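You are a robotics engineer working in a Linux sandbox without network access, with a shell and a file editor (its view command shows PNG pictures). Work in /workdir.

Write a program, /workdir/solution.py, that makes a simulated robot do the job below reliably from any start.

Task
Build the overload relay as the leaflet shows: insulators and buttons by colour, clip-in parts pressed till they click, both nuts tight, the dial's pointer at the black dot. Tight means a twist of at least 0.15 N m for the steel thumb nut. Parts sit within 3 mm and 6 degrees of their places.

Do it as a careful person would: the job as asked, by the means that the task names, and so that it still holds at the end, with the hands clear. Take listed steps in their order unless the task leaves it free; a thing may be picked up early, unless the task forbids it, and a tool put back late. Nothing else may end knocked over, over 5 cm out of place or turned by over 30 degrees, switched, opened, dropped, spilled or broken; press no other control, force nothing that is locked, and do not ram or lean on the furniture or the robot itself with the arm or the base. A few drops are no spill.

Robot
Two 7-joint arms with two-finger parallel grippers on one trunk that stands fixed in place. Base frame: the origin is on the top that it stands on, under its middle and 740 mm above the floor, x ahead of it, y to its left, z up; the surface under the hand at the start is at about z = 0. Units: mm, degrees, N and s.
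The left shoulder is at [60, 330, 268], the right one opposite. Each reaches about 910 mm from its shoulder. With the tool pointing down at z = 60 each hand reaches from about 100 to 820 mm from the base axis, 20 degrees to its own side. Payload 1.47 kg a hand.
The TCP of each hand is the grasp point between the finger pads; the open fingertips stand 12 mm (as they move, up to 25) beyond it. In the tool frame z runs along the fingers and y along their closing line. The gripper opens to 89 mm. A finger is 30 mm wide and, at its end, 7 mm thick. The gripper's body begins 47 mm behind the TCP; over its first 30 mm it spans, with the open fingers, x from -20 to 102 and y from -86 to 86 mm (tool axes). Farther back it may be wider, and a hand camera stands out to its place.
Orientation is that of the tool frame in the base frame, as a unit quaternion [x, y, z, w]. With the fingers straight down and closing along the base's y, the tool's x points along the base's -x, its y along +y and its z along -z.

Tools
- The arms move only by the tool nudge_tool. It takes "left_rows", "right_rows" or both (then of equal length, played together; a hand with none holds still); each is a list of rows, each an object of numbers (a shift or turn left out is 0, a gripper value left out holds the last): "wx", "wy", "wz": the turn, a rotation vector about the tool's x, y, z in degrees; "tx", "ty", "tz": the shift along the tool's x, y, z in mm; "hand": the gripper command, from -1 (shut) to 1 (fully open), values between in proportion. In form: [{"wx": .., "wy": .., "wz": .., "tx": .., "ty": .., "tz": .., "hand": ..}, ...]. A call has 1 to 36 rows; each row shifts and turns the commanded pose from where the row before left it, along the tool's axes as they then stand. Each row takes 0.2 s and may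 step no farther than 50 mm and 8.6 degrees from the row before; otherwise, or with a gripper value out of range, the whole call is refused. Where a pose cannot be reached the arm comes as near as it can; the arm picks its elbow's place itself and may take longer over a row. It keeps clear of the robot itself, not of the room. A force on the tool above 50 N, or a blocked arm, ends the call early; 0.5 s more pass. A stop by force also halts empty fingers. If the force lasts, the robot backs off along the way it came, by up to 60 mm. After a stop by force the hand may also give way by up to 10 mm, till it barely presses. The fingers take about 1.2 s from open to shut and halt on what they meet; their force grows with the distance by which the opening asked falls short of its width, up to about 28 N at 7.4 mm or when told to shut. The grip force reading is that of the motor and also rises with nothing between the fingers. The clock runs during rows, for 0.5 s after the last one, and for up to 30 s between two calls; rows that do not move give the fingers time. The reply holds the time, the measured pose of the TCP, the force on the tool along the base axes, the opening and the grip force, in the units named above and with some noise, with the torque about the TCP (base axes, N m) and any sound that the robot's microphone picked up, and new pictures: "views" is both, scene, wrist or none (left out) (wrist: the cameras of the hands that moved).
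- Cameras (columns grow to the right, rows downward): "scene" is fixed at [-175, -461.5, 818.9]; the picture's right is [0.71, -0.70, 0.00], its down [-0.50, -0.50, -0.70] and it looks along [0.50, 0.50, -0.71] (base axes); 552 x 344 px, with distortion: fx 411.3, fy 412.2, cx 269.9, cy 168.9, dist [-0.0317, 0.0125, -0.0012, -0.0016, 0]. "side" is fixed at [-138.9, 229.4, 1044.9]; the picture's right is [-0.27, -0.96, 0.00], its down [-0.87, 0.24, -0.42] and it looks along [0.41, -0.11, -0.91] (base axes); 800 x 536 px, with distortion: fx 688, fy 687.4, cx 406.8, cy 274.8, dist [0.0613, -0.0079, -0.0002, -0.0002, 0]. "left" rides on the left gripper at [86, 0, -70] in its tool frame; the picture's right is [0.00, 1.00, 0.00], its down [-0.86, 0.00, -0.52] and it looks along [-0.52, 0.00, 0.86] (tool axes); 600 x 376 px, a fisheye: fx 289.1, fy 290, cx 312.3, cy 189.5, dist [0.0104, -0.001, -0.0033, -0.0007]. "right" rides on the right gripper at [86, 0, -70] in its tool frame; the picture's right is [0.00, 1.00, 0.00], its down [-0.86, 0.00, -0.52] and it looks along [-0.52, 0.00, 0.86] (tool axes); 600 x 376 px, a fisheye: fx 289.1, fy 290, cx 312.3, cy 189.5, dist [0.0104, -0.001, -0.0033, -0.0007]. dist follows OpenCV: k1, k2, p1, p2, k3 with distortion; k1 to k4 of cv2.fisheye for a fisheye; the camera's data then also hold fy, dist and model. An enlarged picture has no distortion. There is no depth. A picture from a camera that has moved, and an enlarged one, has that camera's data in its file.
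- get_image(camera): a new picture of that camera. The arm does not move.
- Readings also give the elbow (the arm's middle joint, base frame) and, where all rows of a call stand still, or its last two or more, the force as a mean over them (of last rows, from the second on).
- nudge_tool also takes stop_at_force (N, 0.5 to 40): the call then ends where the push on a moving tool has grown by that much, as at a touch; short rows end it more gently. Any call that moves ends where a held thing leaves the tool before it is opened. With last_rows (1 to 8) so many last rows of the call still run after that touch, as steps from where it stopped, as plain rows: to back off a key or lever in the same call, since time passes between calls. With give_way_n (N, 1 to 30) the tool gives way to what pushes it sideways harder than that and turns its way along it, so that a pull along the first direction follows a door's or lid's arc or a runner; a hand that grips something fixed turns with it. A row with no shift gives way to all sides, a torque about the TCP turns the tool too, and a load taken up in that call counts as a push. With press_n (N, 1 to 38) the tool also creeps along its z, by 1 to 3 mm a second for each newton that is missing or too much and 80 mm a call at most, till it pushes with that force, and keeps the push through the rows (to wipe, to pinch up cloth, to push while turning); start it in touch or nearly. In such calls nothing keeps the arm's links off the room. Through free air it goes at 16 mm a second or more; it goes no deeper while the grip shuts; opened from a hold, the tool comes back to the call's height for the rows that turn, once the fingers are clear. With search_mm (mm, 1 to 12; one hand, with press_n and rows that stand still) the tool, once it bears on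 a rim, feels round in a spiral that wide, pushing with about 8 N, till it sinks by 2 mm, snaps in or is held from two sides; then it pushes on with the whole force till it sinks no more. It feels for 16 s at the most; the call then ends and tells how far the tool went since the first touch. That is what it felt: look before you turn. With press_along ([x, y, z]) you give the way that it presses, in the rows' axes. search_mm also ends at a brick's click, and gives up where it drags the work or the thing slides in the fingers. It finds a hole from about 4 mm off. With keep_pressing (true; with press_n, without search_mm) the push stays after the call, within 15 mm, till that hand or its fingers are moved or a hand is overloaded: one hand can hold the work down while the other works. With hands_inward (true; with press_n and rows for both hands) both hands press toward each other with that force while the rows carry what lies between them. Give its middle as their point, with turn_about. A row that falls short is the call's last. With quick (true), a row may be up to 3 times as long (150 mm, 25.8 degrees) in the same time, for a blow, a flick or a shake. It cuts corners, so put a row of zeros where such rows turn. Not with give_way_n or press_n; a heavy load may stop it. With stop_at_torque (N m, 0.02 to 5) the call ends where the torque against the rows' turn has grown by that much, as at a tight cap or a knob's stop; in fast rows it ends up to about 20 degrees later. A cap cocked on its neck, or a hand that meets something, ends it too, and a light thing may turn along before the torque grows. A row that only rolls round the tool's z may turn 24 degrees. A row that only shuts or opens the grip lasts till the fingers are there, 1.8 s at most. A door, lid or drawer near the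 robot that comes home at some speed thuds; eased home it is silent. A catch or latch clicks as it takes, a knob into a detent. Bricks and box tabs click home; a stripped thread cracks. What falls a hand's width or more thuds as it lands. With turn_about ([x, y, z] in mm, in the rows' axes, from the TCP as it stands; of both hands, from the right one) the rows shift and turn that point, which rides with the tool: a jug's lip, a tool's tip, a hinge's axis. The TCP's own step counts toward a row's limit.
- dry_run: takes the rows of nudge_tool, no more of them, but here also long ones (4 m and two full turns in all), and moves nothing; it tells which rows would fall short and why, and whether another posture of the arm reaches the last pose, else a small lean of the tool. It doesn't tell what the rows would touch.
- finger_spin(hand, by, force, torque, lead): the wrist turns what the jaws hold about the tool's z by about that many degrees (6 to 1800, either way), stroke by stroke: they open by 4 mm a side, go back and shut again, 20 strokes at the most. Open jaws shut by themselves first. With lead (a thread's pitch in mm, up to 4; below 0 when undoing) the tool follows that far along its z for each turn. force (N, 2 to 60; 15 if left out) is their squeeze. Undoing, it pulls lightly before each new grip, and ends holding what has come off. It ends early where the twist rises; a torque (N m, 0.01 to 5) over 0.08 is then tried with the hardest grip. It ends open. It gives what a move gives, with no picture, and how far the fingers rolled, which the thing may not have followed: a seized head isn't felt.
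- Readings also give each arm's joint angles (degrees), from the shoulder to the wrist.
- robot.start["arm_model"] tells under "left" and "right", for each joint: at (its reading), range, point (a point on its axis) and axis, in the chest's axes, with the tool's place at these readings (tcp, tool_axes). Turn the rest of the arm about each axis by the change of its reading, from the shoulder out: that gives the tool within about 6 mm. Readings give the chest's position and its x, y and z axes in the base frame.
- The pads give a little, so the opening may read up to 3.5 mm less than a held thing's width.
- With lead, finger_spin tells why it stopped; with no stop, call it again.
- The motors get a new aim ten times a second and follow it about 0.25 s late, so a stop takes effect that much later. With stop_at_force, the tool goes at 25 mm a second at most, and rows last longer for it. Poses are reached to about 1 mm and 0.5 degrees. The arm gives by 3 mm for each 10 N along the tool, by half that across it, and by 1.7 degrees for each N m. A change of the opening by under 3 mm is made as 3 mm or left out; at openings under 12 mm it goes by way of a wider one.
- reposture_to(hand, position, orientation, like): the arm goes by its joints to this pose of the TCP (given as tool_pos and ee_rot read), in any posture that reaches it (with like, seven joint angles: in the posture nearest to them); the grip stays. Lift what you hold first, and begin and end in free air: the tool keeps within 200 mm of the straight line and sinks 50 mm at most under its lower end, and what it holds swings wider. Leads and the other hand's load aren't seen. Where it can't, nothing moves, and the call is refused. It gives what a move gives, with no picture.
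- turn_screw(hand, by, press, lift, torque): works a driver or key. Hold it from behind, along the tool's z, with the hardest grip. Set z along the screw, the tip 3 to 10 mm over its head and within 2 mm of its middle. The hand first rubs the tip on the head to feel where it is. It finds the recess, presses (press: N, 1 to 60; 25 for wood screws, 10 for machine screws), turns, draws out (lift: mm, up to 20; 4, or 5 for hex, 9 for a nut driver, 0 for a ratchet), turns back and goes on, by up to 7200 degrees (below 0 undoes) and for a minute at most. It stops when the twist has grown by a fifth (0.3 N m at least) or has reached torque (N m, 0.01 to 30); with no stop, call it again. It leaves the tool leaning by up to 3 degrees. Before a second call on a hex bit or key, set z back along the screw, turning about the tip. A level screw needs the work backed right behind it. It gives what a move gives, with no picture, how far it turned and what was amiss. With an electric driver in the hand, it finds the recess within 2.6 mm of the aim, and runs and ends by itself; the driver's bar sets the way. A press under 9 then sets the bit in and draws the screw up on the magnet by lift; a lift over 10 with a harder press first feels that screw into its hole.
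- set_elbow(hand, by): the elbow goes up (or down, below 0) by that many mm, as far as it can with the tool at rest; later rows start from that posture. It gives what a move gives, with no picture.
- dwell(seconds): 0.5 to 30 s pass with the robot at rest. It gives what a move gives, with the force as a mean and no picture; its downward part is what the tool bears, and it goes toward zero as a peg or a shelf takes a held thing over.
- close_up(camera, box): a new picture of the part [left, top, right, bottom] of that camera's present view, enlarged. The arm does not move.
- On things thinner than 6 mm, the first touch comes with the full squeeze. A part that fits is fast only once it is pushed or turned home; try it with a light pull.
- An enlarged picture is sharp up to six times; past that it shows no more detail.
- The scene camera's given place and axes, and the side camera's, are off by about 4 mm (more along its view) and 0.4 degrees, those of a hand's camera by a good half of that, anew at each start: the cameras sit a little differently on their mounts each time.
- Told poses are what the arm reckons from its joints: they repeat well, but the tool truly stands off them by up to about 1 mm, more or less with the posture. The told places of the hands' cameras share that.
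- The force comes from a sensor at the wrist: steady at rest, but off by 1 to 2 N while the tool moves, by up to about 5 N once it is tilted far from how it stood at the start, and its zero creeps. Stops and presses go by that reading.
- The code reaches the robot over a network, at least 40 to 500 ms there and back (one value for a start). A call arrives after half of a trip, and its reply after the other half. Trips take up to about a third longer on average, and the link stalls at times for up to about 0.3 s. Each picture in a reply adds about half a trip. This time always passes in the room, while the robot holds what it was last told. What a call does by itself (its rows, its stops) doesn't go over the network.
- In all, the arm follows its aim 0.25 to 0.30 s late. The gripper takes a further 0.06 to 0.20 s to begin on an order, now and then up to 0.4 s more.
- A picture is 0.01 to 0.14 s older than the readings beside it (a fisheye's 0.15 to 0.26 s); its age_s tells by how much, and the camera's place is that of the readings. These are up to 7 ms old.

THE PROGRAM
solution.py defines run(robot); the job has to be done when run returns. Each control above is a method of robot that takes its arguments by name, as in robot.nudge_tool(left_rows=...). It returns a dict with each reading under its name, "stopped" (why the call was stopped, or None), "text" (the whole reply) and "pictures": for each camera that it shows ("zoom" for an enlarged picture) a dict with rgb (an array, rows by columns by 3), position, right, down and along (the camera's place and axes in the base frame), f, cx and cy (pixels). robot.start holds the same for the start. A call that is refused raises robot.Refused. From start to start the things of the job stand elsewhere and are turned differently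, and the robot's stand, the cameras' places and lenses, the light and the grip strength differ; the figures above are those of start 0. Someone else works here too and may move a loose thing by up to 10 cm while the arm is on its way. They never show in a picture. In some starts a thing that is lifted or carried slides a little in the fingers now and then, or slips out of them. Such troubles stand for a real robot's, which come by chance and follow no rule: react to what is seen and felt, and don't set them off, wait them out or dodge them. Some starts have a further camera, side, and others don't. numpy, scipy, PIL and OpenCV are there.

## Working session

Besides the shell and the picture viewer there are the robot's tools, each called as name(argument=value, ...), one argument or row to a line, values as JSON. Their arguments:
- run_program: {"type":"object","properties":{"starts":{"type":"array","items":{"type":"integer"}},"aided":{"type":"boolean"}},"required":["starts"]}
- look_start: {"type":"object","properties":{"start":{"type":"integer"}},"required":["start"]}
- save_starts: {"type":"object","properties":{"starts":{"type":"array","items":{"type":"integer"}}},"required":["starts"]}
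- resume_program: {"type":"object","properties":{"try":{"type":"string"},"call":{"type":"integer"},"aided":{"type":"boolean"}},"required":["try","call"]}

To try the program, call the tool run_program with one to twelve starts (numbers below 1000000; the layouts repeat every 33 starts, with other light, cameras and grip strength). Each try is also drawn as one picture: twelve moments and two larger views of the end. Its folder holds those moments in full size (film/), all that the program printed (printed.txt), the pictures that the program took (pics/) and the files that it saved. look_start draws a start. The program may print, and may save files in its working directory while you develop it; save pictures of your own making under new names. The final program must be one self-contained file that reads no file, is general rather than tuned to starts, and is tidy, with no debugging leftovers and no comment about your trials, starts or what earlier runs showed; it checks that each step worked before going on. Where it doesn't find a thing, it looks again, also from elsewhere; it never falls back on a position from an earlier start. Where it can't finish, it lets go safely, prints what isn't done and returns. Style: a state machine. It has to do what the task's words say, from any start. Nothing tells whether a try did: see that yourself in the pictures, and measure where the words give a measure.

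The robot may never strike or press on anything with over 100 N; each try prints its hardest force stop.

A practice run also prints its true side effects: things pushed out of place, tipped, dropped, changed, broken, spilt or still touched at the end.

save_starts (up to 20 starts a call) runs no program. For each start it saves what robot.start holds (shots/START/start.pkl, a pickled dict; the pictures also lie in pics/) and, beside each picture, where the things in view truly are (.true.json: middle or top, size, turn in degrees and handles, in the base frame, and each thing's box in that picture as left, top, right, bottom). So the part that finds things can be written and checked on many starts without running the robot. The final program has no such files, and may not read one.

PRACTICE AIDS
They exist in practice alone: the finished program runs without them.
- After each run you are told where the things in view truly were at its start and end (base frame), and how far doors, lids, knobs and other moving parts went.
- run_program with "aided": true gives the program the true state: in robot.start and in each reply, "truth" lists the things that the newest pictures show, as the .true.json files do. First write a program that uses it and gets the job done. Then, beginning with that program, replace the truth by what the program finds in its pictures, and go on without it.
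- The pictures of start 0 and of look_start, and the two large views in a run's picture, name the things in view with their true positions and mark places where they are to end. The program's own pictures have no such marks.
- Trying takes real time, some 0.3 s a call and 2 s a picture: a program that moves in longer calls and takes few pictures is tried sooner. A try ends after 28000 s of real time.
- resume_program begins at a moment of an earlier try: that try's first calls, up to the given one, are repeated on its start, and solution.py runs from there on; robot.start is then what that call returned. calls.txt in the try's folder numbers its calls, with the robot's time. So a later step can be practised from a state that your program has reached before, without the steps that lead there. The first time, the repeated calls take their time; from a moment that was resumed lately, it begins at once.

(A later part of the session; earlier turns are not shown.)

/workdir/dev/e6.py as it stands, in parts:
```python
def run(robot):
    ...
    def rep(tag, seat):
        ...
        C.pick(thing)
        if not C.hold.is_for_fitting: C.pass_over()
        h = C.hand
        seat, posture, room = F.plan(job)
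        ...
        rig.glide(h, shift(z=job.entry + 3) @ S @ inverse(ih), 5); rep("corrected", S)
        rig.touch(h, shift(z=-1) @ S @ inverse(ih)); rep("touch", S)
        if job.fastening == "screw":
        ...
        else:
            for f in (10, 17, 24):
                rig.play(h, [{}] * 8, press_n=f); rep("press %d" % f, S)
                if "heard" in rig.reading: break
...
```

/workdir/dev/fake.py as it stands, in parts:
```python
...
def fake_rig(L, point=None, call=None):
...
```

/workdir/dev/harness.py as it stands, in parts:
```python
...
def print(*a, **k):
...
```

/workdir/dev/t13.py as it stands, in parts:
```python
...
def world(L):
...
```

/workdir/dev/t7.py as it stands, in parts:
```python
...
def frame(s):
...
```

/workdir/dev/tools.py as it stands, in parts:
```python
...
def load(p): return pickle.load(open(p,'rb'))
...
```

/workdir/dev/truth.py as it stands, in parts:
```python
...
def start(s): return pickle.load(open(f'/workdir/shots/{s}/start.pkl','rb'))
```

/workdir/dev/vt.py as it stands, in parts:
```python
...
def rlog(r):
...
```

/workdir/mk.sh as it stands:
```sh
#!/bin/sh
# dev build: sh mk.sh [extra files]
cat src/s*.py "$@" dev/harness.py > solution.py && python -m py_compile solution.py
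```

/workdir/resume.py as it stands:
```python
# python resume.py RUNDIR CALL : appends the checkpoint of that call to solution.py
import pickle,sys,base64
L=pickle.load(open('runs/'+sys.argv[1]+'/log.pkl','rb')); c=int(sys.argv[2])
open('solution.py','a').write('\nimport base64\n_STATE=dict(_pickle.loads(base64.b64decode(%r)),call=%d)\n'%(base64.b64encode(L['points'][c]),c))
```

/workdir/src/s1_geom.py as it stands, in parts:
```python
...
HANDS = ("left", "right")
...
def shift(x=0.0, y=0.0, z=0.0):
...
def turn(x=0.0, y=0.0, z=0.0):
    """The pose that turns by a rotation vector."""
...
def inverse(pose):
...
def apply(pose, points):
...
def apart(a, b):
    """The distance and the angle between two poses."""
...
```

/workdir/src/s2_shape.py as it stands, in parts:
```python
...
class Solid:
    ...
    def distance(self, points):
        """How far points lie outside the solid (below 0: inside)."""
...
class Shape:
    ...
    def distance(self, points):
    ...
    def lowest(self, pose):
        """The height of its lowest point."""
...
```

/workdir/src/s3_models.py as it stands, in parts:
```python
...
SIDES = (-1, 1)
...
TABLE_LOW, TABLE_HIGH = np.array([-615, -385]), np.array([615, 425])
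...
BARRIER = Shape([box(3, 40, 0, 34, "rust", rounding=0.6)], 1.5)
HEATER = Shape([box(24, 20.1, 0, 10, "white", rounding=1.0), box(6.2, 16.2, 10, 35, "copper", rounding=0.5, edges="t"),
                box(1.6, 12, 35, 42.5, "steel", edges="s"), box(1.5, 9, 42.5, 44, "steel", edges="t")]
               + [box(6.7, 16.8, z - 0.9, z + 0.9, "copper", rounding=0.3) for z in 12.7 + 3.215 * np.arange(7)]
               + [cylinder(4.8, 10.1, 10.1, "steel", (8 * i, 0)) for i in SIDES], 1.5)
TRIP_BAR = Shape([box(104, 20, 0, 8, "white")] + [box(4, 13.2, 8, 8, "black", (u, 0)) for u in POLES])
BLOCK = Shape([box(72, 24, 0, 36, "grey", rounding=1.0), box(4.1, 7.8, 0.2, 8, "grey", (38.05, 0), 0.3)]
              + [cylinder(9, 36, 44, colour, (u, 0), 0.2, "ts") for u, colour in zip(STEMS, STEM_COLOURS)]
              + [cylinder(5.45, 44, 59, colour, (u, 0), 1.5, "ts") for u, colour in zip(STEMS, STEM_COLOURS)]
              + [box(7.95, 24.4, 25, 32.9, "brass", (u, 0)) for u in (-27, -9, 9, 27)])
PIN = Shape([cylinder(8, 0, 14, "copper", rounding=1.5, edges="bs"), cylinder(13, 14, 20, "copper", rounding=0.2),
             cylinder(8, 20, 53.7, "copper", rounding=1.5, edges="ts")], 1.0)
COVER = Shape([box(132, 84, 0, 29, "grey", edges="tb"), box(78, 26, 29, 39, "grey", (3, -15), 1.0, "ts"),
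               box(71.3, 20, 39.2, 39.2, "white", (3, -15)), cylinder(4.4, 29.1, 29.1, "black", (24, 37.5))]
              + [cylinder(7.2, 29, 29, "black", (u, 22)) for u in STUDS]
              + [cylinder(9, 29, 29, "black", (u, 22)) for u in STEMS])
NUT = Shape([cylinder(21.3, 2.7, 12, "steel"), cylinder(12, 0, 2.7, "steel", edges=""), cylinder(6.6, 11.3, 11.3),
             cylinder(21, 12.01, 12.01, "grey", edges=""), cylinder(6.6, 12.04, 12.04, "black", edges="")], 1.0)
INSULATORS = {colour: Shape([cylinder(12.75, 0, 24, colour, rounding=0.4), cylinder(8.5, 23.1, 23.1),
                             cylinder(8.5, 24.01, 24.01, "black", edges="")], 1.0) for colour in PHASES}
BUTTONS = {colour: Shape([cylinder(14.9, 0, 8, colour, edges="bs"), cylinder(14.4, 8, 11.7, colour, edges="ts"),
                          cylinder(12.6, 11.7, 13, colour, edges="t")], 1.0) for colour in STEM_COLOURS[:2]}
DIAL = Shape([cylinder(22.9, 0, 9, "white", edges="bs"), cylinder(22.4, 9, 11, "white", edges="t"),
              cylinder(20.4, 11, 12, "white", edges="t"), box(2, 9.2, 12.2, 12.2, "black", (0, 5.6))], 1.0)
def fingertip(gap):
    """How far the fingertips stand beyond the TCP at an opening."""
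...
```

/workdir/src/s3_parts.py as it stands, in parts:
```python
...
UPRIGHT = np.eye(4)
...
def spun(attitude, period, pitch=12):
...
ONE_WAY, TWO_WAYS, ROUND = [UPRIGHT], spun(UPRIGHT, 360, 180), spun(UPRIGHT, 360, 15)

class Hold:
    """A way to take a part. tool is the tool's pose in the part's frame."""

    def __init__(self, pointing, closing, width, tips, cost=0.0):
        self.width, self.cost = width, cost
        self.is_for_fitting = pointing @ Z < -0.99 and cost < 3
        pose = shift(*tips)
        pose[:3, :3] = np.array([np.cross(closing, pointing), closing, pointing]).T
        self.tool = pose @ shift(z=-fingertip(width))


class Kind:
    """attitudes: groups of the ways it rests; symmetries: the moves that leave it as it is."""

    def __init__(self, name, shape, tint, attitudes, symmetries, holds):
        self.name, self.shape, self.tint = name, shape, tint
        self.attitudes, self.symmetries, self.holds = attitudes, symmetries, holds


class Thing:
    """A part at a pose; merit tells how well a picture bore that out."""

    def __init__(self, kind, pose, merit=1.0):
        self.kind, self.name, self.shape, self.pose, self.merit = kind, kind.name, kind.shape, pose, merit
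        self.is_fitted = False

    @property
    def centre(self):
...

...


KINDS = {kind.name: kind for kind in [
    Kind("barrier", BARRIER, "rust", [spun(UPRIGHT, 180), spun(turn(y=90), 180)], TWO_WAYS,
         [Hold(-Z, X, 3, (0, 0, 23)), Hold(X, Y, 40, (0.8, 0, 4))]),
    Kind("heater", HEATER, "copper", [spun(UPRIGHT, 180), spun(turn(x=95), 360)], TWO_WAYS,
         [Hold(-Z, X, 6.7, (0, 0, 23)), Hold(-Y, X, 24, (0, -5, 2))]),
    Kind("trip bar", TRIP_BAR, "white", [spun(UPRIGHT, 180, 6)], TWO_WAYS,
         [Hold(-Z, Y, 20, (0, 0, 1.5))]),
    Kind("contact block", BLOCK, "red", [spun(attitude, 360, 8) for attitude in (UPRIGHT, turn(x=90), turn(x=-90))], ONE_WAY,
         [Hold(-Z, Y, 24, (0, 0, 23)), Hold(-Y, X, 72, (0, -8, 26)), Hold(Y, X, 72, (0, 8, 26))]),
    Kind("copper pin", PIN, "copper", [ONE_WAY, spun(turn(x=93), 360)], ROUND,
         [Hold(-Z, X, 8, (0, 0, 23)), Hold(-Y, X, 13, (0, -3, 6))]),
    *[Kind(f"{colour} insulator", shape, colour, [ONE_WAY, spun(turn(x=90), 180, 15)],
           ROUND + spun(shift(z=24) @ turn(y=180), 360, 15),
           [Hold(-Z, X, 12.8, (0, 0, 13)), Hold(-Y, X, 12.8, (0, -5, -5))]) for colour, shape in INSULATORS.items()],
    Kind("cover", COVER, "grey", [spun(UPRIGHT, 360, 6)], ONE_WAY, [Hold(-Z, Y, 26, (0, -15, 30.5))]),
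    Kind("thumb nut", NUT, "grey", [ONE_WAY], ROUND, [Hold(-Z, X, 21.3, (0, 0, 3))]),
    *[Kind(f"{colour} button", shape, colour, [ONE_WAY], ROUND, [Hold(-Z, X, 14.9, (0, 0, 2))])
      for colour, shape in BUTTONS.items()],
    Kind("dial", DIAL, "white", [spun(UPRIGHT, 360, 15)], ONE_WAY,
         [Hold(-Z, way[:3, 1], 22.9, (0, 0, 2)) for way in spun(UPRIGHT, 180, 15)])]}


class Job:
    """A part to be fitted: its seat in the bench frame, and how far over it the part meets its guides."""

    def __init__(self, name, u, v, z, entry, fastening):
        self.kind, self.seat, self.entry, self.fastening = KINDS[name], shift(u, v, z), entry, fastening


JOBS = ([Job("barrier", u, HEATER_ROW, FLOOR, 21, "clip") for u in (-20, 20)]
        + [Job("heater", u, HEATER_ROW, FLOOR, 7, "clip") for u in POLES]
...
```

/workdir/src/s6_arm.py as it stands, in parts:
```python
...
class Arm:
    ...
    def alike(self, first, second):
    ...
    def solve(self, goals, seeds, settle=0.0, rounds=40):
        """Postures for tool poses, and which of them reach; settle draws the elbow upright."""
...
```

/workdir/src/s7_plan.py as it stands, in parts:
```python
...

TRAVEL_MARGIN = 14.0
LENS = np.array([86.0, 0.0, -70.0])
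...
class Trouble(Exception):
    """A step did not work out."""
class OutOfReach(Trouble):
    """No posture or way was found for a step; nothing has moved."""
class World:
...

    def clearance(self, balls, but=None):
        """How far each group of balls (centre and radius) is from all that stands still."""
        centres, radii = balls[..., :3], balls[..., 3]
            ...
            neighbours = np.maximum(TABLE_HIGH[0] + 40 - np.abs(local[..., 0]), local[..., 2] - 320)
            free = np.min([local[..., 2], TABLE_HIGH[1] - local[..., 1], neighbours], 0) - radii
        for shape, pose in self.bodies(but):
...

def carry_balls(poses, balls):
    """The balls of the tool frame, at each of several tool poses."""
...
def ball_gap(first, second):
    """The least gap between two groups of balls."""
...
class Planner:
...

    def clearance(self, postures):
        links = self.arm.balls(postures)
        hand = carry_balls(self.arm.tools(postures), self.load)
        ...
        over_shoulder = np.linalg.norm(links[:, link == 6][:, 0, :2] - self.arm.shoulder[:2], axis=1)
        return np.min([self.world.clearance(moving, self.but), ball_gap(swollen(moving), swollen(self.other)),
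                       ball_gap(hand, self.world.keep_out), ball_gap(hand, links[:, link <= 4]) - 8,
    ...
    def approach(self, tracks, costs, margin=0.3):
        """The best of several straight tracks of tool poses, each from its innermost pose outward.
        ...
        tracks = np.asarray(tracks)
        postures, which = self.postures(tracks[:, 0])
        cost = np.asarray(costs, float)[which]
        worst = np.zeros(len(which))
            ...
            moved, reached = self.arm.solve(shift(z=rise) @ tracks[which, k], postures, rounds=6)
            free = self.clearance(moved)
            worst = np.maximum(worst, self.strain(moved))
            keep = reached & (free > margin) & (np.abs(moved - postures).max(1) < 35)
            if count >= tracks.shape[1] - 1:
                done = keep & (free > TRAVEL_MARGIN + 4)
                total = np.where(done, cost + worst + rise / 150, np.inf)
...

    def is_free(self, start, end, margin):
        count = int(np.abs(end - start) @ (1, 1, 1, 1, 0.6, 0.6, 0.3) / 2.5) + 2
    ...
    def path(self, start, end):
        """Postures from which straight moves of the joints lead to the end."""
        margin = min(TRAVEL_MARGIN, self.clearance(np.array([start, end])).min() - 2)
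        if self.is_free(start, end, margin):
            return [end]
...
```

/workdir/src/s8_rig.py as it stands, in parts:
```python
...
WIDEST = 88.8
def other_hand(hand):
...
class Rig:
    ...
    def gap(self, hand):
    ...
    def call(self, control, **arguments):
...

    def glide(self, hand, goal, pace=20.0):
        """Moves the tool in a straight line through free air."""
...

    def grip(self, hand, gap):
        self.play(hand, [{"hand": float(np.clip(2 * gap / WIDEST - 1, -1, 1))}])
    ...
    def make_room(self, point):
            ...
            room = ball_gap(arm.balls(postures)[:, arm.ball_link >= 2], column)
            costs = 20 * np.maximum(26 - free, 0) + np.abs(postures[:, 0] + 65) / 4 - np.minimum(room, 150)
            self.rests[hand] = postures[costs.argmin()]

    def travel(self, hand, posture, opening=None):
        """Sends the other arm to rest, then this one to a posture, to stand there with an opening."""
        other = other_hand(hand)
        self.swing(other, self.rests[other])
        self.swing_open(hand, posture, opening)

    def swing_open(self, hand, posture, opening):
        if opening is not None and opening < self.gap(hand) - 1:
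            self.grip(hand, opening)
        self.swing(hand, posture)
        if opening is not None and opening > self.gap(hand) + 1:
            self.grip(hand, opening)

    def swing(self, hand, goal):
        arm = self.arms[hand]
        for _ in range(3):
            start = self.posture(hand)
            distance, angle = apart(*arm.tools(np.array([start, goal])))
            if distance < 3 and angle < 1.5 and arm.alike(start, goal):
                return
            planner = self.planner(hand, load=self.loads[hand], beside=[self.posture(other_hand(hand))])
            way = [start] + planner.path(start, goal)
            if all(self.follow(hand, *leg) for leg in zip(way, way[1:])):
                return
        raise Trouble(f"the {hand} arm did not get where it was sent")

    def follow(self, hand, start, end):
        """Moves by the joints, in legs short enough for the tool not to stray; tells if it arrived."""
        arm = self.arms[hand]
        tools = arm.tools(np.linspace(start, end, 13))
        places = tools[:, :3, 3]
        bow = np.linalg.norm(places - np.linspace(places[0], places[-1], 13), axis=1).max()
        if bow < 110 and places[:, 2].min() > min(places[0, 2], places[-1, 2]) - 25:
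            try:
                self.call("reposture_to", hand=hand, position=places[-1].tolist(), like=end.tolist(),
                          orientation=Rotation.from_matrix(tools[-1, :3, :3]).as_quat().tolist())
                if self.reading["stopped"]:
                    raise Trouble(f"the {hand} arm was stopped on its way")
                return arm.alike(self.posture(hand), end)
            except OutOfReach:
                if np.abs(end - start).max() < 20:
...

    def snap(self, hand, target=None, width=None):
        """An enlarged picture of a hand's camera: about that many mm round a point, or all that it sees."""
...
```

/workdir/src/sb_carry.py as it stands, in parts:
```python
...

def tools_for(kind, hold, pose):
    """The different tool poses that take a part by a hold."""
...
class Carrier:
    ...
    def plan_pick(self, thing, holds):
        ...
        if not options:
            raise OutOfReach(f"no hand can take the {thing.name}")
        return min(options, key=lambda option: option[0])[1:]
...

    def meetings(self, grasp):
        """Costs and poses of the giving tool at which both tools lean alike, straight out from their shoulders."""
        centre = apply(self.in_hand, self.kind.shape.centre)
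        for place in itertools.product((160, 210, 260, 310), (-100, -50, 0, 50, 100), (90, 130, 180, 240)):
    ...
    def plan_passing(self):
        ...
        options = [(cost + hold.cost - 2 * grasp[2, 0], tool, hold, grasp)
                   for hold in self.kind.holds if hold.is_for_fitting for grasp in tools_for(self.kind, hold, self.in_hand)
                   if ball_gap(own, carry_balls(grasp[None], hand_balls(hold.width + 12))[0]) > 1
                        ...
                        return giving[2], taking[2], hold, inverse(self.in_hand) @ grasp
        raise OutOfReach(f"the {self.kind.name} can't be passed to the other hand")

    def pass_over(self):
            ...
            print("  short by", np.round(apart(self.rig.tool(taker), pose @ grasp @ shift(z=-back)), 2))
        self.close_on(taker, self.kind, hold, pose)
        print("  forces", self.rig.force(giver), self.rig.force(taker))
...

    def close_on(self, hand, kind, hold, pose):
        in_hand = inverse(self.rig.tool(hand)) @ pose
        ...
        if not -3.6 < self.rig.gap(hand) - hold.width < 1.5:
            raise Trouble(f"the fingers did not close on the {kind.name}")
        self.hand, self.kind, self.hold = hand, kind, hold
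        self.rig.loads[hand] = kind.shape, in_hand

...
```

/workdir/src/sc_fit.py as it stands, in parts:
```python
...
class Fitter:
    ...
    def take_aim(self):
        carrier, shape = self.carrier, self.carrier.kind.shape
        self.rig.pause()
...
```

```bash
cd /workdir && python - <<'EOF'
s=open('src/s3_parts.py').read()
a=s.index('class Hold:'); b=s.index('class Thing:')
s=s[:a]+'''class Hold:
    """A way to take a part. tool is the tool's pose in the part's frame.

    A hold of no cost is fit to bring the part to its seat. In a leaning hold the lower corners
    of the fingertips reach as deep as the upright tips would.
    """

    def __init__(self, pointing, closing, width, tips, cost=0.0, lean=0.0):
        self.width, self.cost = width, cost + abs(lean) / 4
        self.is_for_fitting = self.cost == 0
        pose = shift(*tips)
        pose[:3, :3] = np.array([np.cross(closing, pointing), closing, pointing]).T
        sine, cosine = abs(np.sin(np.radians(lean))), np.cos(np.radians(lean))
        forward = np.sign(lean) * cosine * max(16 - 4 / max(sine, 0.01), 0)
        self.tool = pose @ shift(forward, 0, -16 * sine) @ turn(y=lean) @ shift(z=-fingertip(width))
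        self.pointing = pointing


class Kind:
    """attitudes: groups of the ways it rests; symmetries: the moves that leave it as it is."""

    def __init__(self, name, shape, tint, attitudes, symmetries, holds):
        self.name, self.shape, self.tint, self.attitudes, self.symmetries = name, shape, tint, attitudes, symmetries
        self.holds = sorted((Hold(*hold, lean=lean) for hold in holds for lean in range(-36, 37, 12)), key=lambda hold: hold.cost)


'''+s[b:]
a=s.index('KINDS = {'); b=s.index('class Job:')
s=s[:a]+'''KINDS = {kind.name: kind for kind in [
    Kind("barrier", BARRIER, "rust", [spun(UPRIGHT, 180), spun(turn(y=90), 180)], TWO_WAYS,
         [(-Z, X, 3, (0, 0, 23)), (X, Y, 40, (0.8, 0, 4), 1)]),
    Kind("heater", HEATER, "copper", [spun(UPRIGHT, 180), spun(turn(x=95), 360)], TWO_WAYS,
         [(-Z, X, 6.7, (0, 0, 23)), (-Y, X, 24, (0, -5, 2), 1), (-Y, X, 6.7, (0, -4, 29), 6)]),
    Kind("trip bar", TRIP_BAR, "white", [spun(UPRIGHT, 180, 6)], TWO_WAYS,
         [(-Z, Y, 20, (0, 0, 1.5)), (-Z, Y, 20, (25, 0, 1.5), 4), (-Z, Y, 20, (45, 0, 1.5), 8)]),
    Kind("contact block", BLOCK, "red", [spun(attitude, 360, 8) for attitude in (UPRIGHT, turn(x=90), turn(x=-90))], ONE_WAY,
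         [(-Z, Y, 24, (0, 0, 23))] + [(side * Y, X, 72, (0, side * 8, 26), 1) for side in SIDES]
         + [(side * Y, Z, 59, (-14.5, side * 9, 29.5), 8) for side in SIDES]),
    Kind("copper pin", PIN, "copper", [ONE_WAY, spun(turn(x=93), 360)], ROUND,
         [(-Z, X, 8, (0, 0, 23)), (-Y, X, 13, (0, -3, 4), 1)]),
    *[Kind(f"{colour} insulator", shape, colour, [ONE_WAY, spun(turn(x=90), 180, 15)],
           ROUND + spun(shift(z=24) @ turn(y=180), 360, 15),
           [(-Z, X, 12.8, (0, 0, 14)), (-Y, X, 12.8, (0, -4, -6), 1), (-Y, X, 12.8, (0, -4, 12), 5), (-Y, Z, 24, (0, -4, 12), 6)])
      for colour, shape in INSULATORS.items()],
    Kind("cover", COVER, "grey", [spun(UPRIGHT, 360, 6)], ONE_WAY,
         [(-Z, Y, 26, (0, -15, 30.5))] + [(-Z, Y, 26, (3 + side * 25, -15, 30.5), 6) for side in SIDES]),
    Kind("thumb nut", NUT, "grey", [ONE_WAY], ROUND, [(-Z, X, 21.3, (0, 0, 3))]),
    *[Kind(f"{colour} button", shape, colour, [ONE_WAY], ROUND, [(-Z, X, 14.9, (0, 0, 2.5))])
      for colour, shape in BUTTONS.items()],
    Kind("dial", DIAL, "white", [spun(UPRIGHT, 360, 15)], ONE_WAY,
         [(-Z, turn(z=angle)[:3, 1], 22.9, (0, 0, 2.5), 2.5 * (angle > 0)) for angle in range(0, 180, 30)])]}


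'''+s[b:]
s=s.replace('FLOOR, 21, "clip")','FLOOR, 21, "lay")')
open('src/s3_parts.py','w').write(s)

s=open('src/sb_carry.py').read()
a=s.index('def tools_for'); b=s.index('    def meetings')
s=s[:a]+'''def tools_for(kind, hold, pose, from_above=False):
    """The different tool poses that take a part by a hold."""
    poses = [pose @ symmetry for symmetry in kind.symmetries]
    tools = np.reshape([part @ hold.tool @ roll for part in poses for roll in TWO_WAYS
                        if not from_above or part[2, :3] @ hold.pointing < -0.82], (-1, 4, 4))
    return tools[np.unique(np.round(tools.reshape(-1, 16) + 1e-4, 2), axis=0, return_index=True)[1]]


def tracks_of(tools, backs=BACKS):
    return np.array([[tool @ shift(z=-back) for back in backs] for tool in tools])


def tilts(tools):
    return np.degrees(np.arccos(np.clip(-tools[:, 2, 2], -1, 1)))


class Carrier:
    def __init__(self, rig, scout):
        self.rig, self.scout, self.world = rig, scout, rig.world
        self.hand = self.thing = self.hold = None

    @property
    def in_hand(self):
        """The held part's pose in the tool frame."""
        return self.rig.loads[self.hand][1]

    def plan_pick(self, thing):
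        best = (np.inf,)
        for hold, room in itertools.product(thing.kind.holds, (7, 3.5, 2)):
            least = hold.cost + 6 / room
            tools = tools_for(thing.kind, hold, thing.pose, from_above=True)
            for hand in HANDS if len(tools) and least < best[0] else ():
                opening = min(hold.width + 2 * room, WIDEST)
                found = self.rig.planner(hand, opening, but=thing).approach(tracks_of(tools), least + tilts(tools) / 20)
                if found and found[1] < best[0]:
                    best = found[1], hand, hold, tools[found[0]], opening, found[2]
        if len(best) == 1:
            raise OutOfReach(f"no hand can take the {thing.name}")
        return best[1:]

    def pick(self, thing):
        self.rig.make_room(thing.centre)
        hand, hold, tool, opening, posture = self.plan_pick(thing)
        print("pick", thing.name, hand, hold.width, hold.cost, opening, posture.round())  #D
        grasp = inverse(thing.pose) @ tool
        self.rig.travel(hand, posture, opening)
        for back in (thing.shape.reach + 5, 0):
            view = self.rig.snap(hand, thing.centre, 2.2 * thing.shape.reach + 20)
            seen = examine(view, self.world, thing.kind, thing.pose, thing)
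            print("  seen", np.round(np.array(seen.debug, float), 2), np.round(apart(seen.pose, thing.pose), 2))  #D
            if seen.merit < FAIR_MERIT:
                raise Trouble(f"the {thing.name} is not where it was")
            thing.pose = seen.pose
            self.rig.feel_way(hand, thing.pose @ grasp @ shift(z=-back))
        self.close_on(hand, thing, hold, thing.pose)
        self.world.things.remove(thing)
        self.rig.glide(hand, self.rig.tool(hand) @ shift(z=-BACKS[-1]), 12)
        self.measure()

    def plan_setting_down(self):
        """A roomy place nearby where the part can rest as it did; gives the tool's pose and the posture over it."""
        rig, thing, bench = self.rig, self.thing, self.world.bench
        spots = apply(bench, np.mgrid[-440:441:20, -240:141:20, 0:1].reshape(3, -1).T)
        walls = self.world.robot_posts + self.world.leaflet
        room = np.min([shape.distance(apply(inverse(pose), spots)) - keep_off
                       for bodies, keep_off in ((self.world.bodies(), thing.shape.reach), (walls, 100)) for shape, pose in bodies], 0)
        costs = np.linalg.norm(spots - rig.tool(self.hand)[:3, 3], axis=1) / 150 - np.minimum(room, 45) / 10
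        planner = rig.planner(self.hand, min(self.hold.width + 10, WIDEST))
        resting = shift(*-thing.centre[:2], -thing.shape.lowest(thing.pose)) @ thing.pose
        for spot in spots[room > 8][np.argsort(costs[room > 8])][:40]:
            tools = shift(*spot) @ np.array(spun(resting, 360, 30)) @ inverse(self.in_hand)
            found = planner.approach([[shift(z=rise) @ tool for rise in (2, 30, 70)] for tool in tools], np.zeros(len(tools)))
            if found:
                return tools[found[0]], found[2]
        raise OutOfReach(f"there is no room to set the {thing.name} down")

    def set_down(self):
        rig, hand, thing = self.rig, self.hand, self.thing
        tool, posture = self.plan_setting_down()
        resting = tool @ self.in_hand
        rig.travel(hand, posture)
        self.measure()
        rig.glide(hand, shift(z=45) @ resting @ inverse(self.in_hand))
        rig.touch(hand, shift(z=-6) @ resting @ inverse(self.in_hand), 3.0)
        height = (rig.tool(hand) @ self.in_hand - resting)[2, 3]
        print("  set down", resting[:3, 3].round(), height)  #D
        if height > 5:
            raise Trouble(f"something is in the way of the {thing.name}")
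        thing.pose = shift(z=-height) @ rig.tool(hand) @ self.in_hand
        self.let_go(5)
        self.world.things.append(thing)
        rig.glide(hand, shift(z=BACKS[-1]) @ rig.tool(hand), 12)

'''+s[b:]
s=s.replace('self.kind.shape','self.thing.shape').replace('self.kind.name','self.thing.name').replace('self.close_on(taker, self.kind,','self.close_on(taker, self.thing,').replace('self.kind.holds','self.thing.kind.holds').replace('tools_for(self.kind,','tools_for(self.thing.kind,')
s=s.replace('def close_on(self, hand, kind,','def close_on(self, hand, thing,').replace('{kind.name}','{thing.name}').replace('self.hand, self.kind, self.hold = hand, kind, hold','self.hand, self.thing, self.hold = hand, thing, hold').replace('= kind.shape, in_hand','= thing.shape, in_hand')
open('src/sb_carry.py','w').write(s)
s=open('src/sc_fit.py').read().replace('self.carrier.kind.shape','self.carrier.thing.shape'); open('src/sc_fit.py','w').write(s)
s=open('src/s7_plan.py').read()
s=s.replace('''        postures, which = self.postures(tracks[:, 0])
        cost = np''','''        hand = carry_balls(tracks.reshape(-1, 4, 4), self.load).reshape(len(tracks), -1, 4)
        clear = np.flatnonzero(np.minimum(self.world.clearance(hand, self.but), ball_gap(hand, self.world.keep_out)) > margin)
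        if not len(clear):
            return None
        postures, which = self.postures(tracks[clear, 0])
        which = clear[which]
        cost = np''')
open('src/s7_plan.py','w').write(s)
EOF
python - <<'EOF'
import json,glob
d=json.load(open(glob.glob('/workdir/shots/20/pics/*side.true.json')[0]))
for t in d['things']: print(t)
EOF
```

```text
{'name': 'red insulator', 'centre': [71.0, -158.0, 4.0], 'size': [13.0, 12.0, 24.0], 'yaw': 73.0, 'tilt': 0, 'foot_top_z': [-8.0, 16.0], 'box': [464, 313, 472, 321]}
{'name': 'yellow insulator', 'centre': [35.0, -201.0, 4.0], 'size': [13.0, 12.0, 24.0], 'yaw': -75.0, 'tilt': 0, 'foot_top_z': [-8.0, 16.0], 'box': [489, 327, 498, 334]}
{'name': 'blue insulator', 'centre': [211.0, -123.0, -2.0], 'size': [13.0, 12.0, 24.0], 'yaw': 160.0, 'tilt': 90, 'foot_top_z': [-10.0, 7.0], 'box': [431, 251, 443, 259]}
{'name': 'red phase barrier', 'centre': [349.0, 274.0, 17.0], 'size': [3.0, 40.0, 34.0], 'yaw': -84.0, 'tilt': 0, 'foot_top_z': [0.0, 34.0], 'box': [228, 212, 238, 235]}
{'name': 'red phase barrier', 'centre': [354.0, 230.0, 17.0], 'size': [3.0, 40.0, 34.0], 'yaw': -84.0, 'tilt': 0, 'foot_top_z': [0.0, 34.0], 'box': [249, 206, 259, 229]}
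{'name': 'white trip bar', 'centre': [159.0, -156.0, -4.0], 'size': [104.0, 20.0, 8.0], 'yaw': -168.0, 'tilt': 0, 'foot_top_z': [-8.0, 0.0], 'box': [443, 251, 473, 301]}
{'name': 'grey relay cover', 'centre': [378.0, -234.0, 12.0], 'size': [132.0, 84.0, 39.0], 'yaw': -98.0, 'tilt': 0, 'foot_top_z': [-8.0, 31.0], 'box': [440, 145, 507, 191]}
{'name': 'bimetal heater', 'centre': [123.0, -50.0, 1.0], 'size': [24.0, 20.0, 44.0], 'yaw': 151.0, 'tilt': 95, 'foot_top_z': [-10.0, 13.0], 'box': [400, 297, 423, 311]}
{'name': 'copper pin', 'centre': [277.0, -199.0, 27.0], 'size': [13.0, 13.0, 54.0], 'yaw': -84.0, 'tilt': 0, 'foot_top_z': [0.0, 54.0], 'box': [464, 207, 471, 218]}
{'name': 'bimetal heater', 'centre': [103.0, 72.0, 1.0], 'size': [24.0, 20.0, 44.0], 'yaw': -95.0, 'tilt': 95, 'foot_top_z': [-10.0, 13.0], 'box': [345, 312, 358, 335]}
{'name': 'copper pin', 'centre': [281.0, -243.0, 27.0], 'size': [13.0, 13.0, 54.0], 'yaw': -84.0, 'tilt': 0, 'foot_top_z': [0.0, 54.0], 'box': [484, 201, 492, 212]}
{'name': 'bimetal heater', 'centre': [71.0, 244.0, 1.0], 'size': [24.0, 20.0, 44.0], 'yaw': -142.0, 'tilt': 95, 'foot_top_z': [-10.0, 13.0], 'box': [260, 344, 282, 365]}
{'name': 'copper pin', 'centre': [286.0, -286.0, 27.0], 'size': [13.0, 13.0, 54.0], 'yaw': -84.0, 'tilt': 0, 'foot_top_z': [0.0, 54.0], 'box': [504, 194, 513, 207]}
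{'name': 'grey contact block', 'centre': [255.0, 131.0, 4.0], 'size': [76.0, 24.0, 59.0], 'yaw': 19.0, 'tilt': 90, 'foot_top_z': [-8.0, 16.0], 'box': [290, 239, 331, 280]}
{'name': 'steel thumb nut', 'centre': [308.0, -412.0, -2.0], 'size': [22.0, 21.0, 12.0], 'yaw': -81.0, 'tilt': 0, 'foot_top_z': [-8.0, 5.0], 'box': [557, 179, 569, 190]}
{'name': 'steel thumb nut', 'centre': [164.0, -459.0, -2.0], 'size': [22.0, 21.0, 12.0], 'yaw': 19.0, 'tilt': 0, 'foot_top_z': [-8.0, 5.0]}
```

```bash
cd /workdir && python - <<'EOF'
s=open('dev/e6.py').read()
s=s.replace('''        if not C.hold.is_for_fitting: C.pass_over()
''','''        while not C.hold.is_for_fitting:
            if C.hold.pointing @ Z > -0.5: C.pass_over()
            else: C.set_down(); C.pick(thing)
        rig.make_room(W.bench[:3, 3])
''')
s=s.replace('''            for f in (10, 17, 24):
                rig.play(h, [{}] * 8, press_n=f); rep("press %d" % f, S)''','''            for f in (5, 10, 17, 24) if job.fastening == "clip" else (5, 10):
                rig.play(h, [{}] * 8, press_n=f, give_way_n=2); rep("press %d" % f, S)''')
s=s.replace("shift(z=-1) @ S","shift(z=-4) @ S")
open('dev/e6.py','w').write(s)
EOF
sh mk.sh dev/e6.py && python resume.py 015_start1 522
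```

```text
(no output)
```

resume_program(
  try="015_start1",
  call=522,
  aided=true,
)

```text
start 1: the program ran to its end; ended at 842 s after 86 calls; force stops 0; side effects: ol sleeve1 is still touched; picture: runs/020_start1/film.png
truly, at the start (base frame, mm): red insulator middle [120.0, -226.0, 5.0], turned 72.0 degrees; yellow insulator middle [194.0, -323.0, 5.0], turned -121.0 degrees; blue insulator middle [121.0, -154.0, 5.0], turned -161.0 degrees; red phase barrier middle [379.0, 242.0, 18.0], turned -88.0 degrees; red phase barrier middle [380.0, 198.0, 18.0], turned -88.0 degrees; white trip bar middle [435.0, 89.0, -3.0], turned -56.0 degrees; grey relay cover middle [485.0, -419.0, 13.0], turned -115.0 degrees; bimetal heater middle [166.0, 66.0, 2.0], turned 113.0 degrees; copper pin middle [275.0, -225.0, 28.0], turned -88.0 degrees; bimetal heater middle [410.0, -140.0, 2.0], turned -77.0 degrees; copper pin middle [277.0, -269.0, 28.0], turned -88.0 degrees; bimetal heater middle [121.0, -109.0, 2.0], turned -56.0 degrees; copper pin middle [278.0, -313.0, 28.0], turned -88.0 degrees; grey contact block middle [501.0, 297.0, 5.0], turned 28.0 degrees; steel thumb nut middle [191.0, -475.0, 0.0], turned -131.0 degrees; steel thumb nut middle [365.0, -354.0, 0.0], turned -53.0 degrees
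truly, at the end (base frame, mm): red insulator middle [263.0, -34.0, 41.0], turned 90.0 degrees; yellow insulator middle [194.0, -322.0, 76.0], turned -121.0 degrees; blue insulator middle [121.0, -154.0, 5.0], turned -161.0 degrees; red phase barrier middle [301.0, -53.0, 25.0], turned 92.0 degrees; red phase barrier middle [302.0, -93.0, 25.0], turned 92.0 degrees; white trip bar middle [301.0, -72.0, 48.0], turned -88.0 degrees; grey relay cover middle [485.0, -419.0, 13.0], turned -115.0 degrees; bimetal heater middle [301.0, -73.0, 31.0], turned 92.0 degrees; copper pin middle [263.0, -34.0, 36.0], turned 107.0 degrees; bimetal heater middle [300.0, -33.0, 31.0], turned 92.0 degrees; copper pin middle [265.0, -74.0, 36.0], turned 107.0 degrees; bimetal heater middle [303.0, -112.0, 31.0], turned -88.0 degrees; copper pin middle [266.0, -114.0, 36.0], turned 16.0 degrees; grey contact block middle [342.0, -73.0, 38.0], turned -88.0 degrees; steel thumb nut middle [191.0, -475.0, 0.0], turned -131.0 degrees; steel thumb nut middle [365.0, -354.0, 0.0], turned -53.0 degrees
uat().tolist())
              ^^^^^^^^^^^^^^^^^^^^^^^^^^^^^^^^^^^^^^^^^^^^^^^^^^^^^^^^^^^^^^^^^^^^^^^
  File "solution.py", line 1050, in call
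    raise OutOfReach(f"{control} was refused: {refusal}") from refusal
<run_path>.OutOfReach: reposture_to was refused: it found no way there; nothing moved
```

```bash
cd /workdir && grep -v "fixture \|aim 1" runs/020_start1/log.txt | cut -c1-430 | head -150
```

```text
[523] CHECKPOINT 10
[523] pick red insulator right 12.8 3.0 26.8 [ 80. -12.  -0. 157. 172. -46. 160.]
[530]   seen [0.99 0.83 1.   1.   1.  ] [2.01 2.06]
[533]   seen [0.96 0.91 1.   1.   1.  ] [0.2  1.29]
[535]   gap 12.3 12.8
[538]   in hand 0.86 [-1.34 -0.01  0.77] [-0.4  0.6  0.1]
[539] REFUSED reposture_to it found no way there; nothing moved [ 72. -21.  -1. 158.  85.   1.  76.]
[540] REFUSED reposture_to it found no way there; nothing moved [ 72. -21.  -1. 158.  85.   1.  76.]
[545]   in hand 0.88 [-0.18  0.3   0.61] [-0.   0.1  0. ]
[547]   set down [ 169. -118.   -5.] -0.7554904907734468
[549] pick red insulator left 12.8 0.0 26.8 [ 77.   9.   0. 128.  -1.  43. -45.]
[555]   seen [0.99 0.87 1.   1.   1.  ] [1.31 0.62]
[558]   seen [0.92 0.93 1.   1.   1.  ] [0.34 0.73]
[560]   gap 12.7 12.8
[563]   in hand 0.94 [-1.62  0.05  1.72] [-0.   1.4  0. ]
[574]   aim 2 [0.74, 1.0] [ 0.49 -0.31 -0.99] [ 0.5 -1.6  0. ]
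[575]     corrected [-0.  -0.5 36.4] [-0.2 -0.1  0.4] [-0. -1. -0.] gap 12.7  
[576]     touch [-0.6  0.3  0.1] [ 0.2 -0.3 -0.1] [-0. -0.  0.] gap 12.7 stopped in row 14 (left hand): the force on the tool changed by as muc 
[577]     press 5 [-0.5 -0.1  0. ] [ 0.1 -0.3 -0.2] [-2. -0.  6.] gap 12.7  
[578]     press 10 [-0.4 -0.3  0. ] [-0.  -0.4 -0.1] [-1.  1. 11.] gap 12.7  
[579]     open [-0.5  0.2 -0.1] [-0.  -0.4 -0.2] [-0. -1. -0.] gap 22.8  
[585]   seated 0.73 [0.   0.02 1.07] [-1.1 -0.1 -0. ]
[585] CHECKPOINT 11
[585] pick yellow insulator left 12.8 0.0 26.8 [ 79.  43.   0.  59.  -0.  77. 123.]
[591]   seen [0.97 0.95 1.   1.   1.  ] [1.96 0.3 ]
[595]   seen [0.97 0.9  1.   1.   1.  ] [0.42 1.4 ]
[597]   gap 12.7 12.8
[600]   in hand 0.93 [-1.58  0.24  1.05] [ 0.1  1.  -0. ]
[600] REFUSED reposture_to it found no way there; nothing moved [-65. -52.   0. 136.   0.  96.   0.]
[601] REFUSED reposture_to it found no way there; nothing moved [-65. -52.   0. 136.   0.  96.   0.]
[601] REFUSED reposture_to it found no way there; nothing moved [-42. -45.   0. 130.   0.  96.  -0.]
[602] REFUSED reposture_to it found no way there; nothing moved [-42. -45.   0. 130.   0.  96.  -0.]
[602] Traceback (most recent call last):
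  File "solution.py", line 1048, in call
    self.reading = getattr(self.robot, control)(**arguments)
                   ~~~~~~~~~~~~~~~~~~~~~~~~~~~~^^^^^^^^^^^^^
  File "solution.py", line 1790, in method
    try: r = getattr(self._robot, name)(**k)
             ~~~~~~~~~~~~~~~~~~~~~~~~~~^^^^^
           ~~~~~~~~~~~~^^
Refused: it found no way there; nothing moved

The above exception was the direct cause of the following exception:

Traceback (most recent call last):
  File "solution.py", line 1843, in run
    _run(rec)
    ~~~~^^^^^
  File "solution.py", line 1757, in run
    rig.travel(h, posture)
    ~~~~~~~~~~^^^^^^^^^^^^
  File "solution.py", line 1116, in travel
    self.swing(other, self.rests[other])
    ~~~~~~~~~~^^^^^^^^^^^^^^^^^^^^^^^^^^
  File "solution.py", line 1135, in swing
    if all(self.follow(hand, *leg) for leg in zip(way, way[1:])):
       ~~~^^^^^^^^^^^^^^^^^^^^^^^^^^^^^^^^^^^^^^^^^^^^^^^^^^^^^^
  File "solution.py", line 1135, in <genexpr>
    if all(self.follow(hand, *leg) for leg in zip(way, way[1:])):
           ~~~~~~~~~~~^^^^^^^^^^^^
  File "solution.py", line 1155, in follow
    return self.follow(hand, start, (start + end) / 2) and self.follow(hand, (start + end) / 2, end)
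                                                           ~~~~~~~~~~~^^^^^^^^^^^^^^^^^^^^^^^^^^^^^^
  File "solution.py", line 1155, in follow
    return self.follow(hand, start, (start + end) / 2) and self.follow(hand, (start + end) / 2, end)
           ~~~~~~~~~~~^^^^^^^^^^^^^^^^^^^^^^^^^^^^^^^^
  File "solution.py", line 1155, in follow
    return self.follow(hand, start, (start + end) / 2) and self.follow(hand, (start + end) / 2, end)
                                                           ~~~~~~~~~~~^^^^^^^^^^^^^^^^^^^^^^^^^^^^^^
  File "solution.py", line 1147, in follow
    self.call("reposture_to", hand=hand, position=places[-1].tolist(), like=end.tolist(),
    ~~~~~~~~~^^^^^^^^^^^^^^^^^^^^^^^^^^^^^^^^^^^^^^^^^^^^^^^^^^^^^^^^^^^^^^^^^^^^^^^^^^^^
  File "solution.py", line 1050, in call
    raise OutOfReach(f"{control} was refused: {refusal}") from refusal
<run_path>.OutOfReach: reposture_to was refused: it found no way there; nothing moved

[602] real 86 s, cpu 4 s, calls 602, pictures 18
```

```bash
cd /workdir/dev && cat > t20.py <<'EOF'
from fake import *
import sys
L=rlog('../runs/'+sys.argv[1])
for n,name,k in L['refused']:
    if name!='reposture_to': continue
    c=n
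    while 'left_joint angles' not in L['calls'][c-1][2]: c-=1
    rig,_=fake_rig(L,call=c); h=k['hand']; o=other_hand(h); qs=np.linspace(rig.posture(h),k['like'],30); ob=rig.balls(o,rig.posture(o))
    print(n,h,qs[0].round(),qs[-1].round(),'other gap',round(min(ball_gap(rig.balls(h,q),ob) for q in qs)),'at start',round(ball_gap(rig.balls(h,qs[0]),ob)),'end',round(ball_gap(rig.balls(h,qs[-1]),ob)))
EOF
python t20.py 020_start1; python t20.py 015_start1
```

```text
539 right [ 79. -18.  -2. 155. 172. -53. 160.] [ 72. -21.  -1. 158.  85.   1.  76.] other gap 174 at start 174 end 197
540 right [ 74. -19.   0. 156. 129. -26. 118.] [ 72. -21.  -1. 158.  85.   1.  76.] other gap 197 at start 202 end 197
600 right [ 29. -25.   1. 110.   0.  95.  -0.] [-65. -52.   0. 136.   0.  96.   0.] other gap -15 at start 34 end -15
601 right [-18. -39.   1. 123.   0.  95.  -0.] [-65. -52.   0. 136.   0.  96.   0.] other gap -15 at start 25 end -15
601 right [-18. -39.   1. 123.   0.  95.  -0.] [-42. -45.   0. 130.   0.  96.  -0.] other gap 7 at start 25 end 7
602 right [-29. -42.  -0. 126.  -0.  95.   0.] [-42. -45.   0. 130.   0.  96.  -0.] other gap 7 at start 17 end 7
150 left [ 57.  -4.  -1. 132. -80.  20.   3.] [  71.  -39.  -13.  164. -154.   -8.  116.] other gap 90 at start 125 end 181
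172 right [  65.  -38.   -4.  160. -152.  -14.  -61.] [ 59. -23.  -2. 151. -78.  18.  -4.] other gap 112 at start 209 end 115
210 right [ 63. -18.   3. 151. -73.  17.  81.] [  72.  -39.  -14.  164. -155.   -8.  116.] other gap 116 at start 122 end 182
232 left [  65.  -38.   -4.  160. -152.  -13.  -61.] [ 62. -16.  -2. 143. -77.  18.   0.] other gap 73 at start 208 end 79
269 right [  77.  -40.   -3.  176.   -7.   41. -134.] [  71.  -39.  -14.  164. -155.   -8.  116.] other gap 142 at start 226 end 182
270 right [ 71. -39.  -6. 170. -79.  15. -10.] [  71.  -39.  -14.  164. -155.   -8.  116.] other gap 143 at start 162 end 182
292 left [  66.  -38.   -5.  161. -152.  -12.  -61.] [ 64. -13.  -3. 139. -76.  20. -89.] other gap 111 at start 212 end 127
367 left [ 37. -14.  -3. 147. -76.  16.  31.] [  72.  -35.  -10.  161. -154.   -7.  -60.] other gap 152 at start 287 end 208
367 left [ 37. -14.  -3. 147. -76.  16.  31.] [  55.  -24.   -7.  154. -116.    5.  -15.] other gap 187 at start 287 end 187
391 right [  69.  -38.   -9.  162. -150.   -9.   24.] [ 56. -24.  -4. 152. -75.  19. -12.] other gap 131 at start 190 end 157
```

```bash
cd /workdir && python - <<'EOF'
s=open('src/s7_plan.py').read()
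s=s.replace('''    def clearance(self, balls, but=None):
        """How far each group of balls (centre and radius) is from all that stands still."""''','''    def clearance(self, balls, but=None, floor=0.0):
        """How far each group of balls is from all that stands still, and from a floor over the table."""''')
s=s.replace("np.min([local[..., 2], TABLE_HIGH","np.min([local[..., 2] - floor, TABLE_HIGH")
s=s.replace("    def clearance(self, postures):\n","    def clearance(self, postures, floor=TRAVEL_FLOOR):\n")
s=s.replace("self.world.clearance(moving, self.but), ball_gap(swollen","self.world.clearance(moving, self.but, floor), ball_gap(swollen")
s=s.replace("            free = self.clearance(moved)\n","            is_outside = count >= tracks.shape[1] - 1\n            free = self.clearance(moved, TRAVEL_FLOOR * is_outside)\n")
s=s.replace("            if count >= tracks.shape[1] - 1:\n","            if is_outside:\n")
s=s.replace("TRAVEL_MARGIN = 14.0","TRAVEL_MARGIN, TRAVEL_FLOOR = 14.0, 30.0")
s=s.replace('''        margin = min(TRAVEL_MARGIN, self.clearance(np.array([start, end])).min() - 2)
''','''        at_start, at_end = self.clearance(np.array([start, end]))
        if at_end < TRAVEL_MARGIN / 2:
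            raise OutOfReach("there is no room for the arm")
        margin = min(TRAVEL_MARGIN, at_start - 2, at_end - 2)
''')
s=s.replace('''    def is_free(self''','''    def way_out(self, posture):
        """The tool pose in free air to which the tool can back off or rise from a posture."""
        tool = self.arm.tools(posture[None])[0]
        ways = np.array([(tool @ shift(z=-way), shift(z=way) @ tool) for way in range(0, 161, 20)])
        postures, worst, best = np.array([posture] * 2), np.full(2, np.inf), (-np.inf, tool)
        for goals in ways:
            postures, reached = self.arm.solve(goals, postures, rounds=6)
            worst = np.minimum(worst, np.where(reached, self.clearance(postures, 0), -np.inf))
            for merit, goal in zip(np.minimum(self.clearance(postures), TRAVEL_MARGIN) + 10 * worst, goals):
                if merit > best[0] + 1:
                    best = merit, goal
        return inverse(tool) @ best[1]

    def is_free(self''').replace('"""The tool pose in free air to which the tool can back off or rise from a posture."""','"""The move of the tool, backward or upward, that brings it from a posture into free air."""')
open('src/s7_plan.py','w').write(s)

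s=open('src/s8_rig.py').read()
a=s.index('    def glide(self'); b=s.index('    def grip(self')
s=s[:a]+'''    def move(self, hand, goal, pace, **options):
        """Moves the tool in a straight line; tells whether it met something."""
        stopped = self.play(hand, self.rows_to(hand, goal, pace), **options)
        if not stopped and max(apart(self.tool(hand), goal)) > 4:
            raise Trouble(f"the {hand} hand fell short")
        return bool(stopped)

    def glide(self, hand, goal, pace=20.0):
        if self.move(hand, goal, pace):
            raise Trouble(f"the {hand} hand was stopped on its way")

    def touch(self, hand, goal, force=6.0):
        return self.move(hand, goal, 3.0, stop_at_force=force)

    def feel_way(self, hand, goal):
        """Goes slowly where nothing should be in the way."""
        if self.touch(hand, goal) and apart(self.tool(hand), goal)[0] > 2.5:
            raise Trouble(f"the {hand} hand met something on its way")

'''+s[b:]
a=s.index('    def travel(self'); b=s.index('    def snap(self')
s=s[:a]+'''    def travel(self, hand, posture, opening=None):
        """Sends the other arm to rest, then this one to a posture, to stand there with an opening."""
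        other = other_hand(hand)
        try:
            self.swing(other, self.rests[other])
        except OutOfReach:
            self.swing(hand, self.rests[hand])
            self.swing(other, self.rests[other])
        self.swing_open(hand, posture, opening)

    def swing_open(self, hand, posture, opening):
        if opening is not None and opening < self.gap(hand) - 1:
            self.withdraw(hand)
            self.grip(hand, opening)
        self.swing(hand, posture)
        if opening is not None and opening > self.gap(hand) + 1:
            self.grip(hand, opening)

    def present_planner(self, hand):
        return self.planner(hand, load=self.loads[hand], beside=[self.posture(other_hand(hand))])

    def withdraw(self, hand):
        move = self.present_planner(hand).way_out(self.posture(hand))
        if np.linalg.norm(move[:3, 3]) > 1:
            self.glide(hand, self.tool(hand) @ move, 10)

    def swing(self, hand, goal):
        arm = self.arms[hand]
        for _ in range(3):
            distance, angle = apart(*arm.tools(np.array([self.posture(hand), goal])))
            if distance < 3 and angle < 1.5 and arm.alike(self.posture(hand), goal):
                return
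            self.withdraw(hand)
            way = [self.posture(hand)] + self.present_planner(hand).path(self.posture(hand), goal)
            if all(self.follow(hand, *leg) for leg in zip(way, way[1:])):
                return
        raise Trouble(f"the {hand} arm did not get where it was sent")

    def follow(self, hand, start, end):
        """Moves by the joints, in stretches as long as the robot takes; tells if it kept to the line."""
        line = np.linspace(start, end, int(np.abs(end - start).max() / 15) + 2)
        while len(line) > 1:
            reached = next((k for k in range(len(line) - 1, 0, -1) if self.reposture(hand, line[0], line[k])), None)
            if reached is None:
                raise OutOfReach(f"the {hand} arm refuses its way")
            line = line[reached:]
            if not self.arms[hand].alike(self.posture(hand), line[0]):
                return False
        return True

    def reposture(self, hand, start, end):
        """Tries one stretch, if the tool neither strays on it nor has the wrist flip in one go."""
        tools = self.arms[hand].tools(np.linspace(start, end, 13))
        places = tools[:, :3, 3]
        bow = np.linalg.norm(places - np.linspace(places[0], places[-1], 13), axis=1).max()
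        if bow > 110 or places[:, 2].min() < min(places[0, 2], places[-1, 2]) - 25 or abs(end[4] - start[4]) > 60:
            return False
        try:
            self.call("reposture_to", hand=hand, position=places[-1].tolist(), like=end.tolist(),
                      orientation=Rotation.from_matrix(tools[-1, :3, :3]).as_quat().tolist())
        except OutOfReach:
            return False
        if self.reading["stopped"]:
            raise Trouble(f"the {hand} arm was stopped on its way")
        return True

'''+s[b:]
s=s.replace('''            costs = 20 * np.maximum(26 - free, 0) + np.abs(postures[:, 0] + 65) / 4 - np.minimum(room, 150)
''','''            costs = (20 * np.maximum(26 - free, 0) - np.minimum(room, 140) + np.maximum(postures[:, 0] + 50, 0) / 2
                     + np.abs(postures[:, 0] + 65) / 10 + np.abs(postures - self.rests[hand]).max(1) / 12)
''')
open('src/s8_rig.py','w').write(s)
EOF
sh mk.sh dev/e6.py && python resume.py 020_start1 585
```

```text
(no output)
```

resume_program(
  try="020_start1",
  call=585,
  aided=true,
)

```text
start 1: the program ran to its end; ended at 842 s after 16 calls; force stops 0; side effects: ol sleeve1 is still touched; picture: runs/021_start1/film.png
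truly, at the start (base frame, mm): red insulator middle [120.0, -226.0, 5.0], turned 72.0 degrees; yellow insulator middle [194.0, -323.0, 5.0], turned -121.0 degrees; blue insulator middle [121.0, -154.0, 5.0], turned -161.0 degrees; red phase barrier middle [379.0, 242.0, 18.0], turned -88.0 degrees; red phase barrier middle [380.0, 198.0, 18.0], turned -88.0 degrees; white trip bar middle [435.0, 89.0, -3.0], turned -56.0 degrees; grey relay cover middle [485.0, -419.0, 13.0], turned -115.0 degrees; bimetal heater middle [166.0, 66.0, 2.0], turned 113.0 degrees; copper pin middle [275.0, -225.0, 28.0], turned -88.0 degrees; bimetal heater middle [410.0, -140.0, 2.0], turned -77.0 degrees; copper pin middle [277.0, -269.0, 28.0], turned -88.0 degrees; bimetal heater middle [121.0, -109.0, 2.0], turned -56.0 degrees; copper pin middle [278.0, -313.0, 28.0], turned -88.0 degrees; grey contact block middle [501.0, 297.0, 5.0], turned 28.0 degrees; steel thumb nut middle [191.0, -475.0, 0.0], turned -131.0 degrees; steel thumb nut middle [365.0, -354.0, 0.0], turned -53.0 degrees
truly, at the end (base frame, mm): red insulator middle [263.0, -33.0, 41.0], turned 90.0 degrees; yellow insulator middle [194.0, -322.0, 76.0], turned -121.0 degrees; blue insulator middle [121.0, -154.0, 5.0], turned -161.0 degrees; red phase barrier middle [301.0, -53.0, 25.0], turned 92.0 degrees; red phase barrier middle [302.0, -93.0, 25.0], turned 92.0 degrees; white trip bar middle [301.0, -71.0, 48.0], turned -88.0 degrees; grey relay cover middle [485.0, -419.0, 13.0], turned -115.0 degrees; bimetal heater middle [301.0, -72.0, 31.0], turned 92.0 degrees; copper pin middle [263.0, -34.0, 36.0], turned 107.0 degrees; bimetal heater middle [300.0, -32.0, 31.0], turned 92.0 degrees; copper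 pin middle [265.0, -74.0, 36.0], turned 107.0 degrees; bimetal heater middle [303.0, -112.0, 31.0], turned -88.0 degrees; copper pin middle [266.0, -114.0, 36.0], turned 16.0 degrees; grey contact block middle [342.0, -73.0, 38.0], turned -88.0 degrees; steel thumb nut middle [191.0, -475.0, 0.0], turned -131.0 degrees; steel thumb nut middle [365.0, -354.0, 0.0], turned -53.0 degrees
osture(hand)] + self.present_planner(hand).path(self.posture(hand), goal)
                                 ~~~~~~~~~~~~~~~~~~~~~~~~~~~~~~~^^^^^^^^^^^^^^^^^^^^^^^^^^
  File "solution.py", line 991, in path
    raise OutOfReach("no free way for the arm")
<run_path>.OutOfReach: no free way for the arm
```

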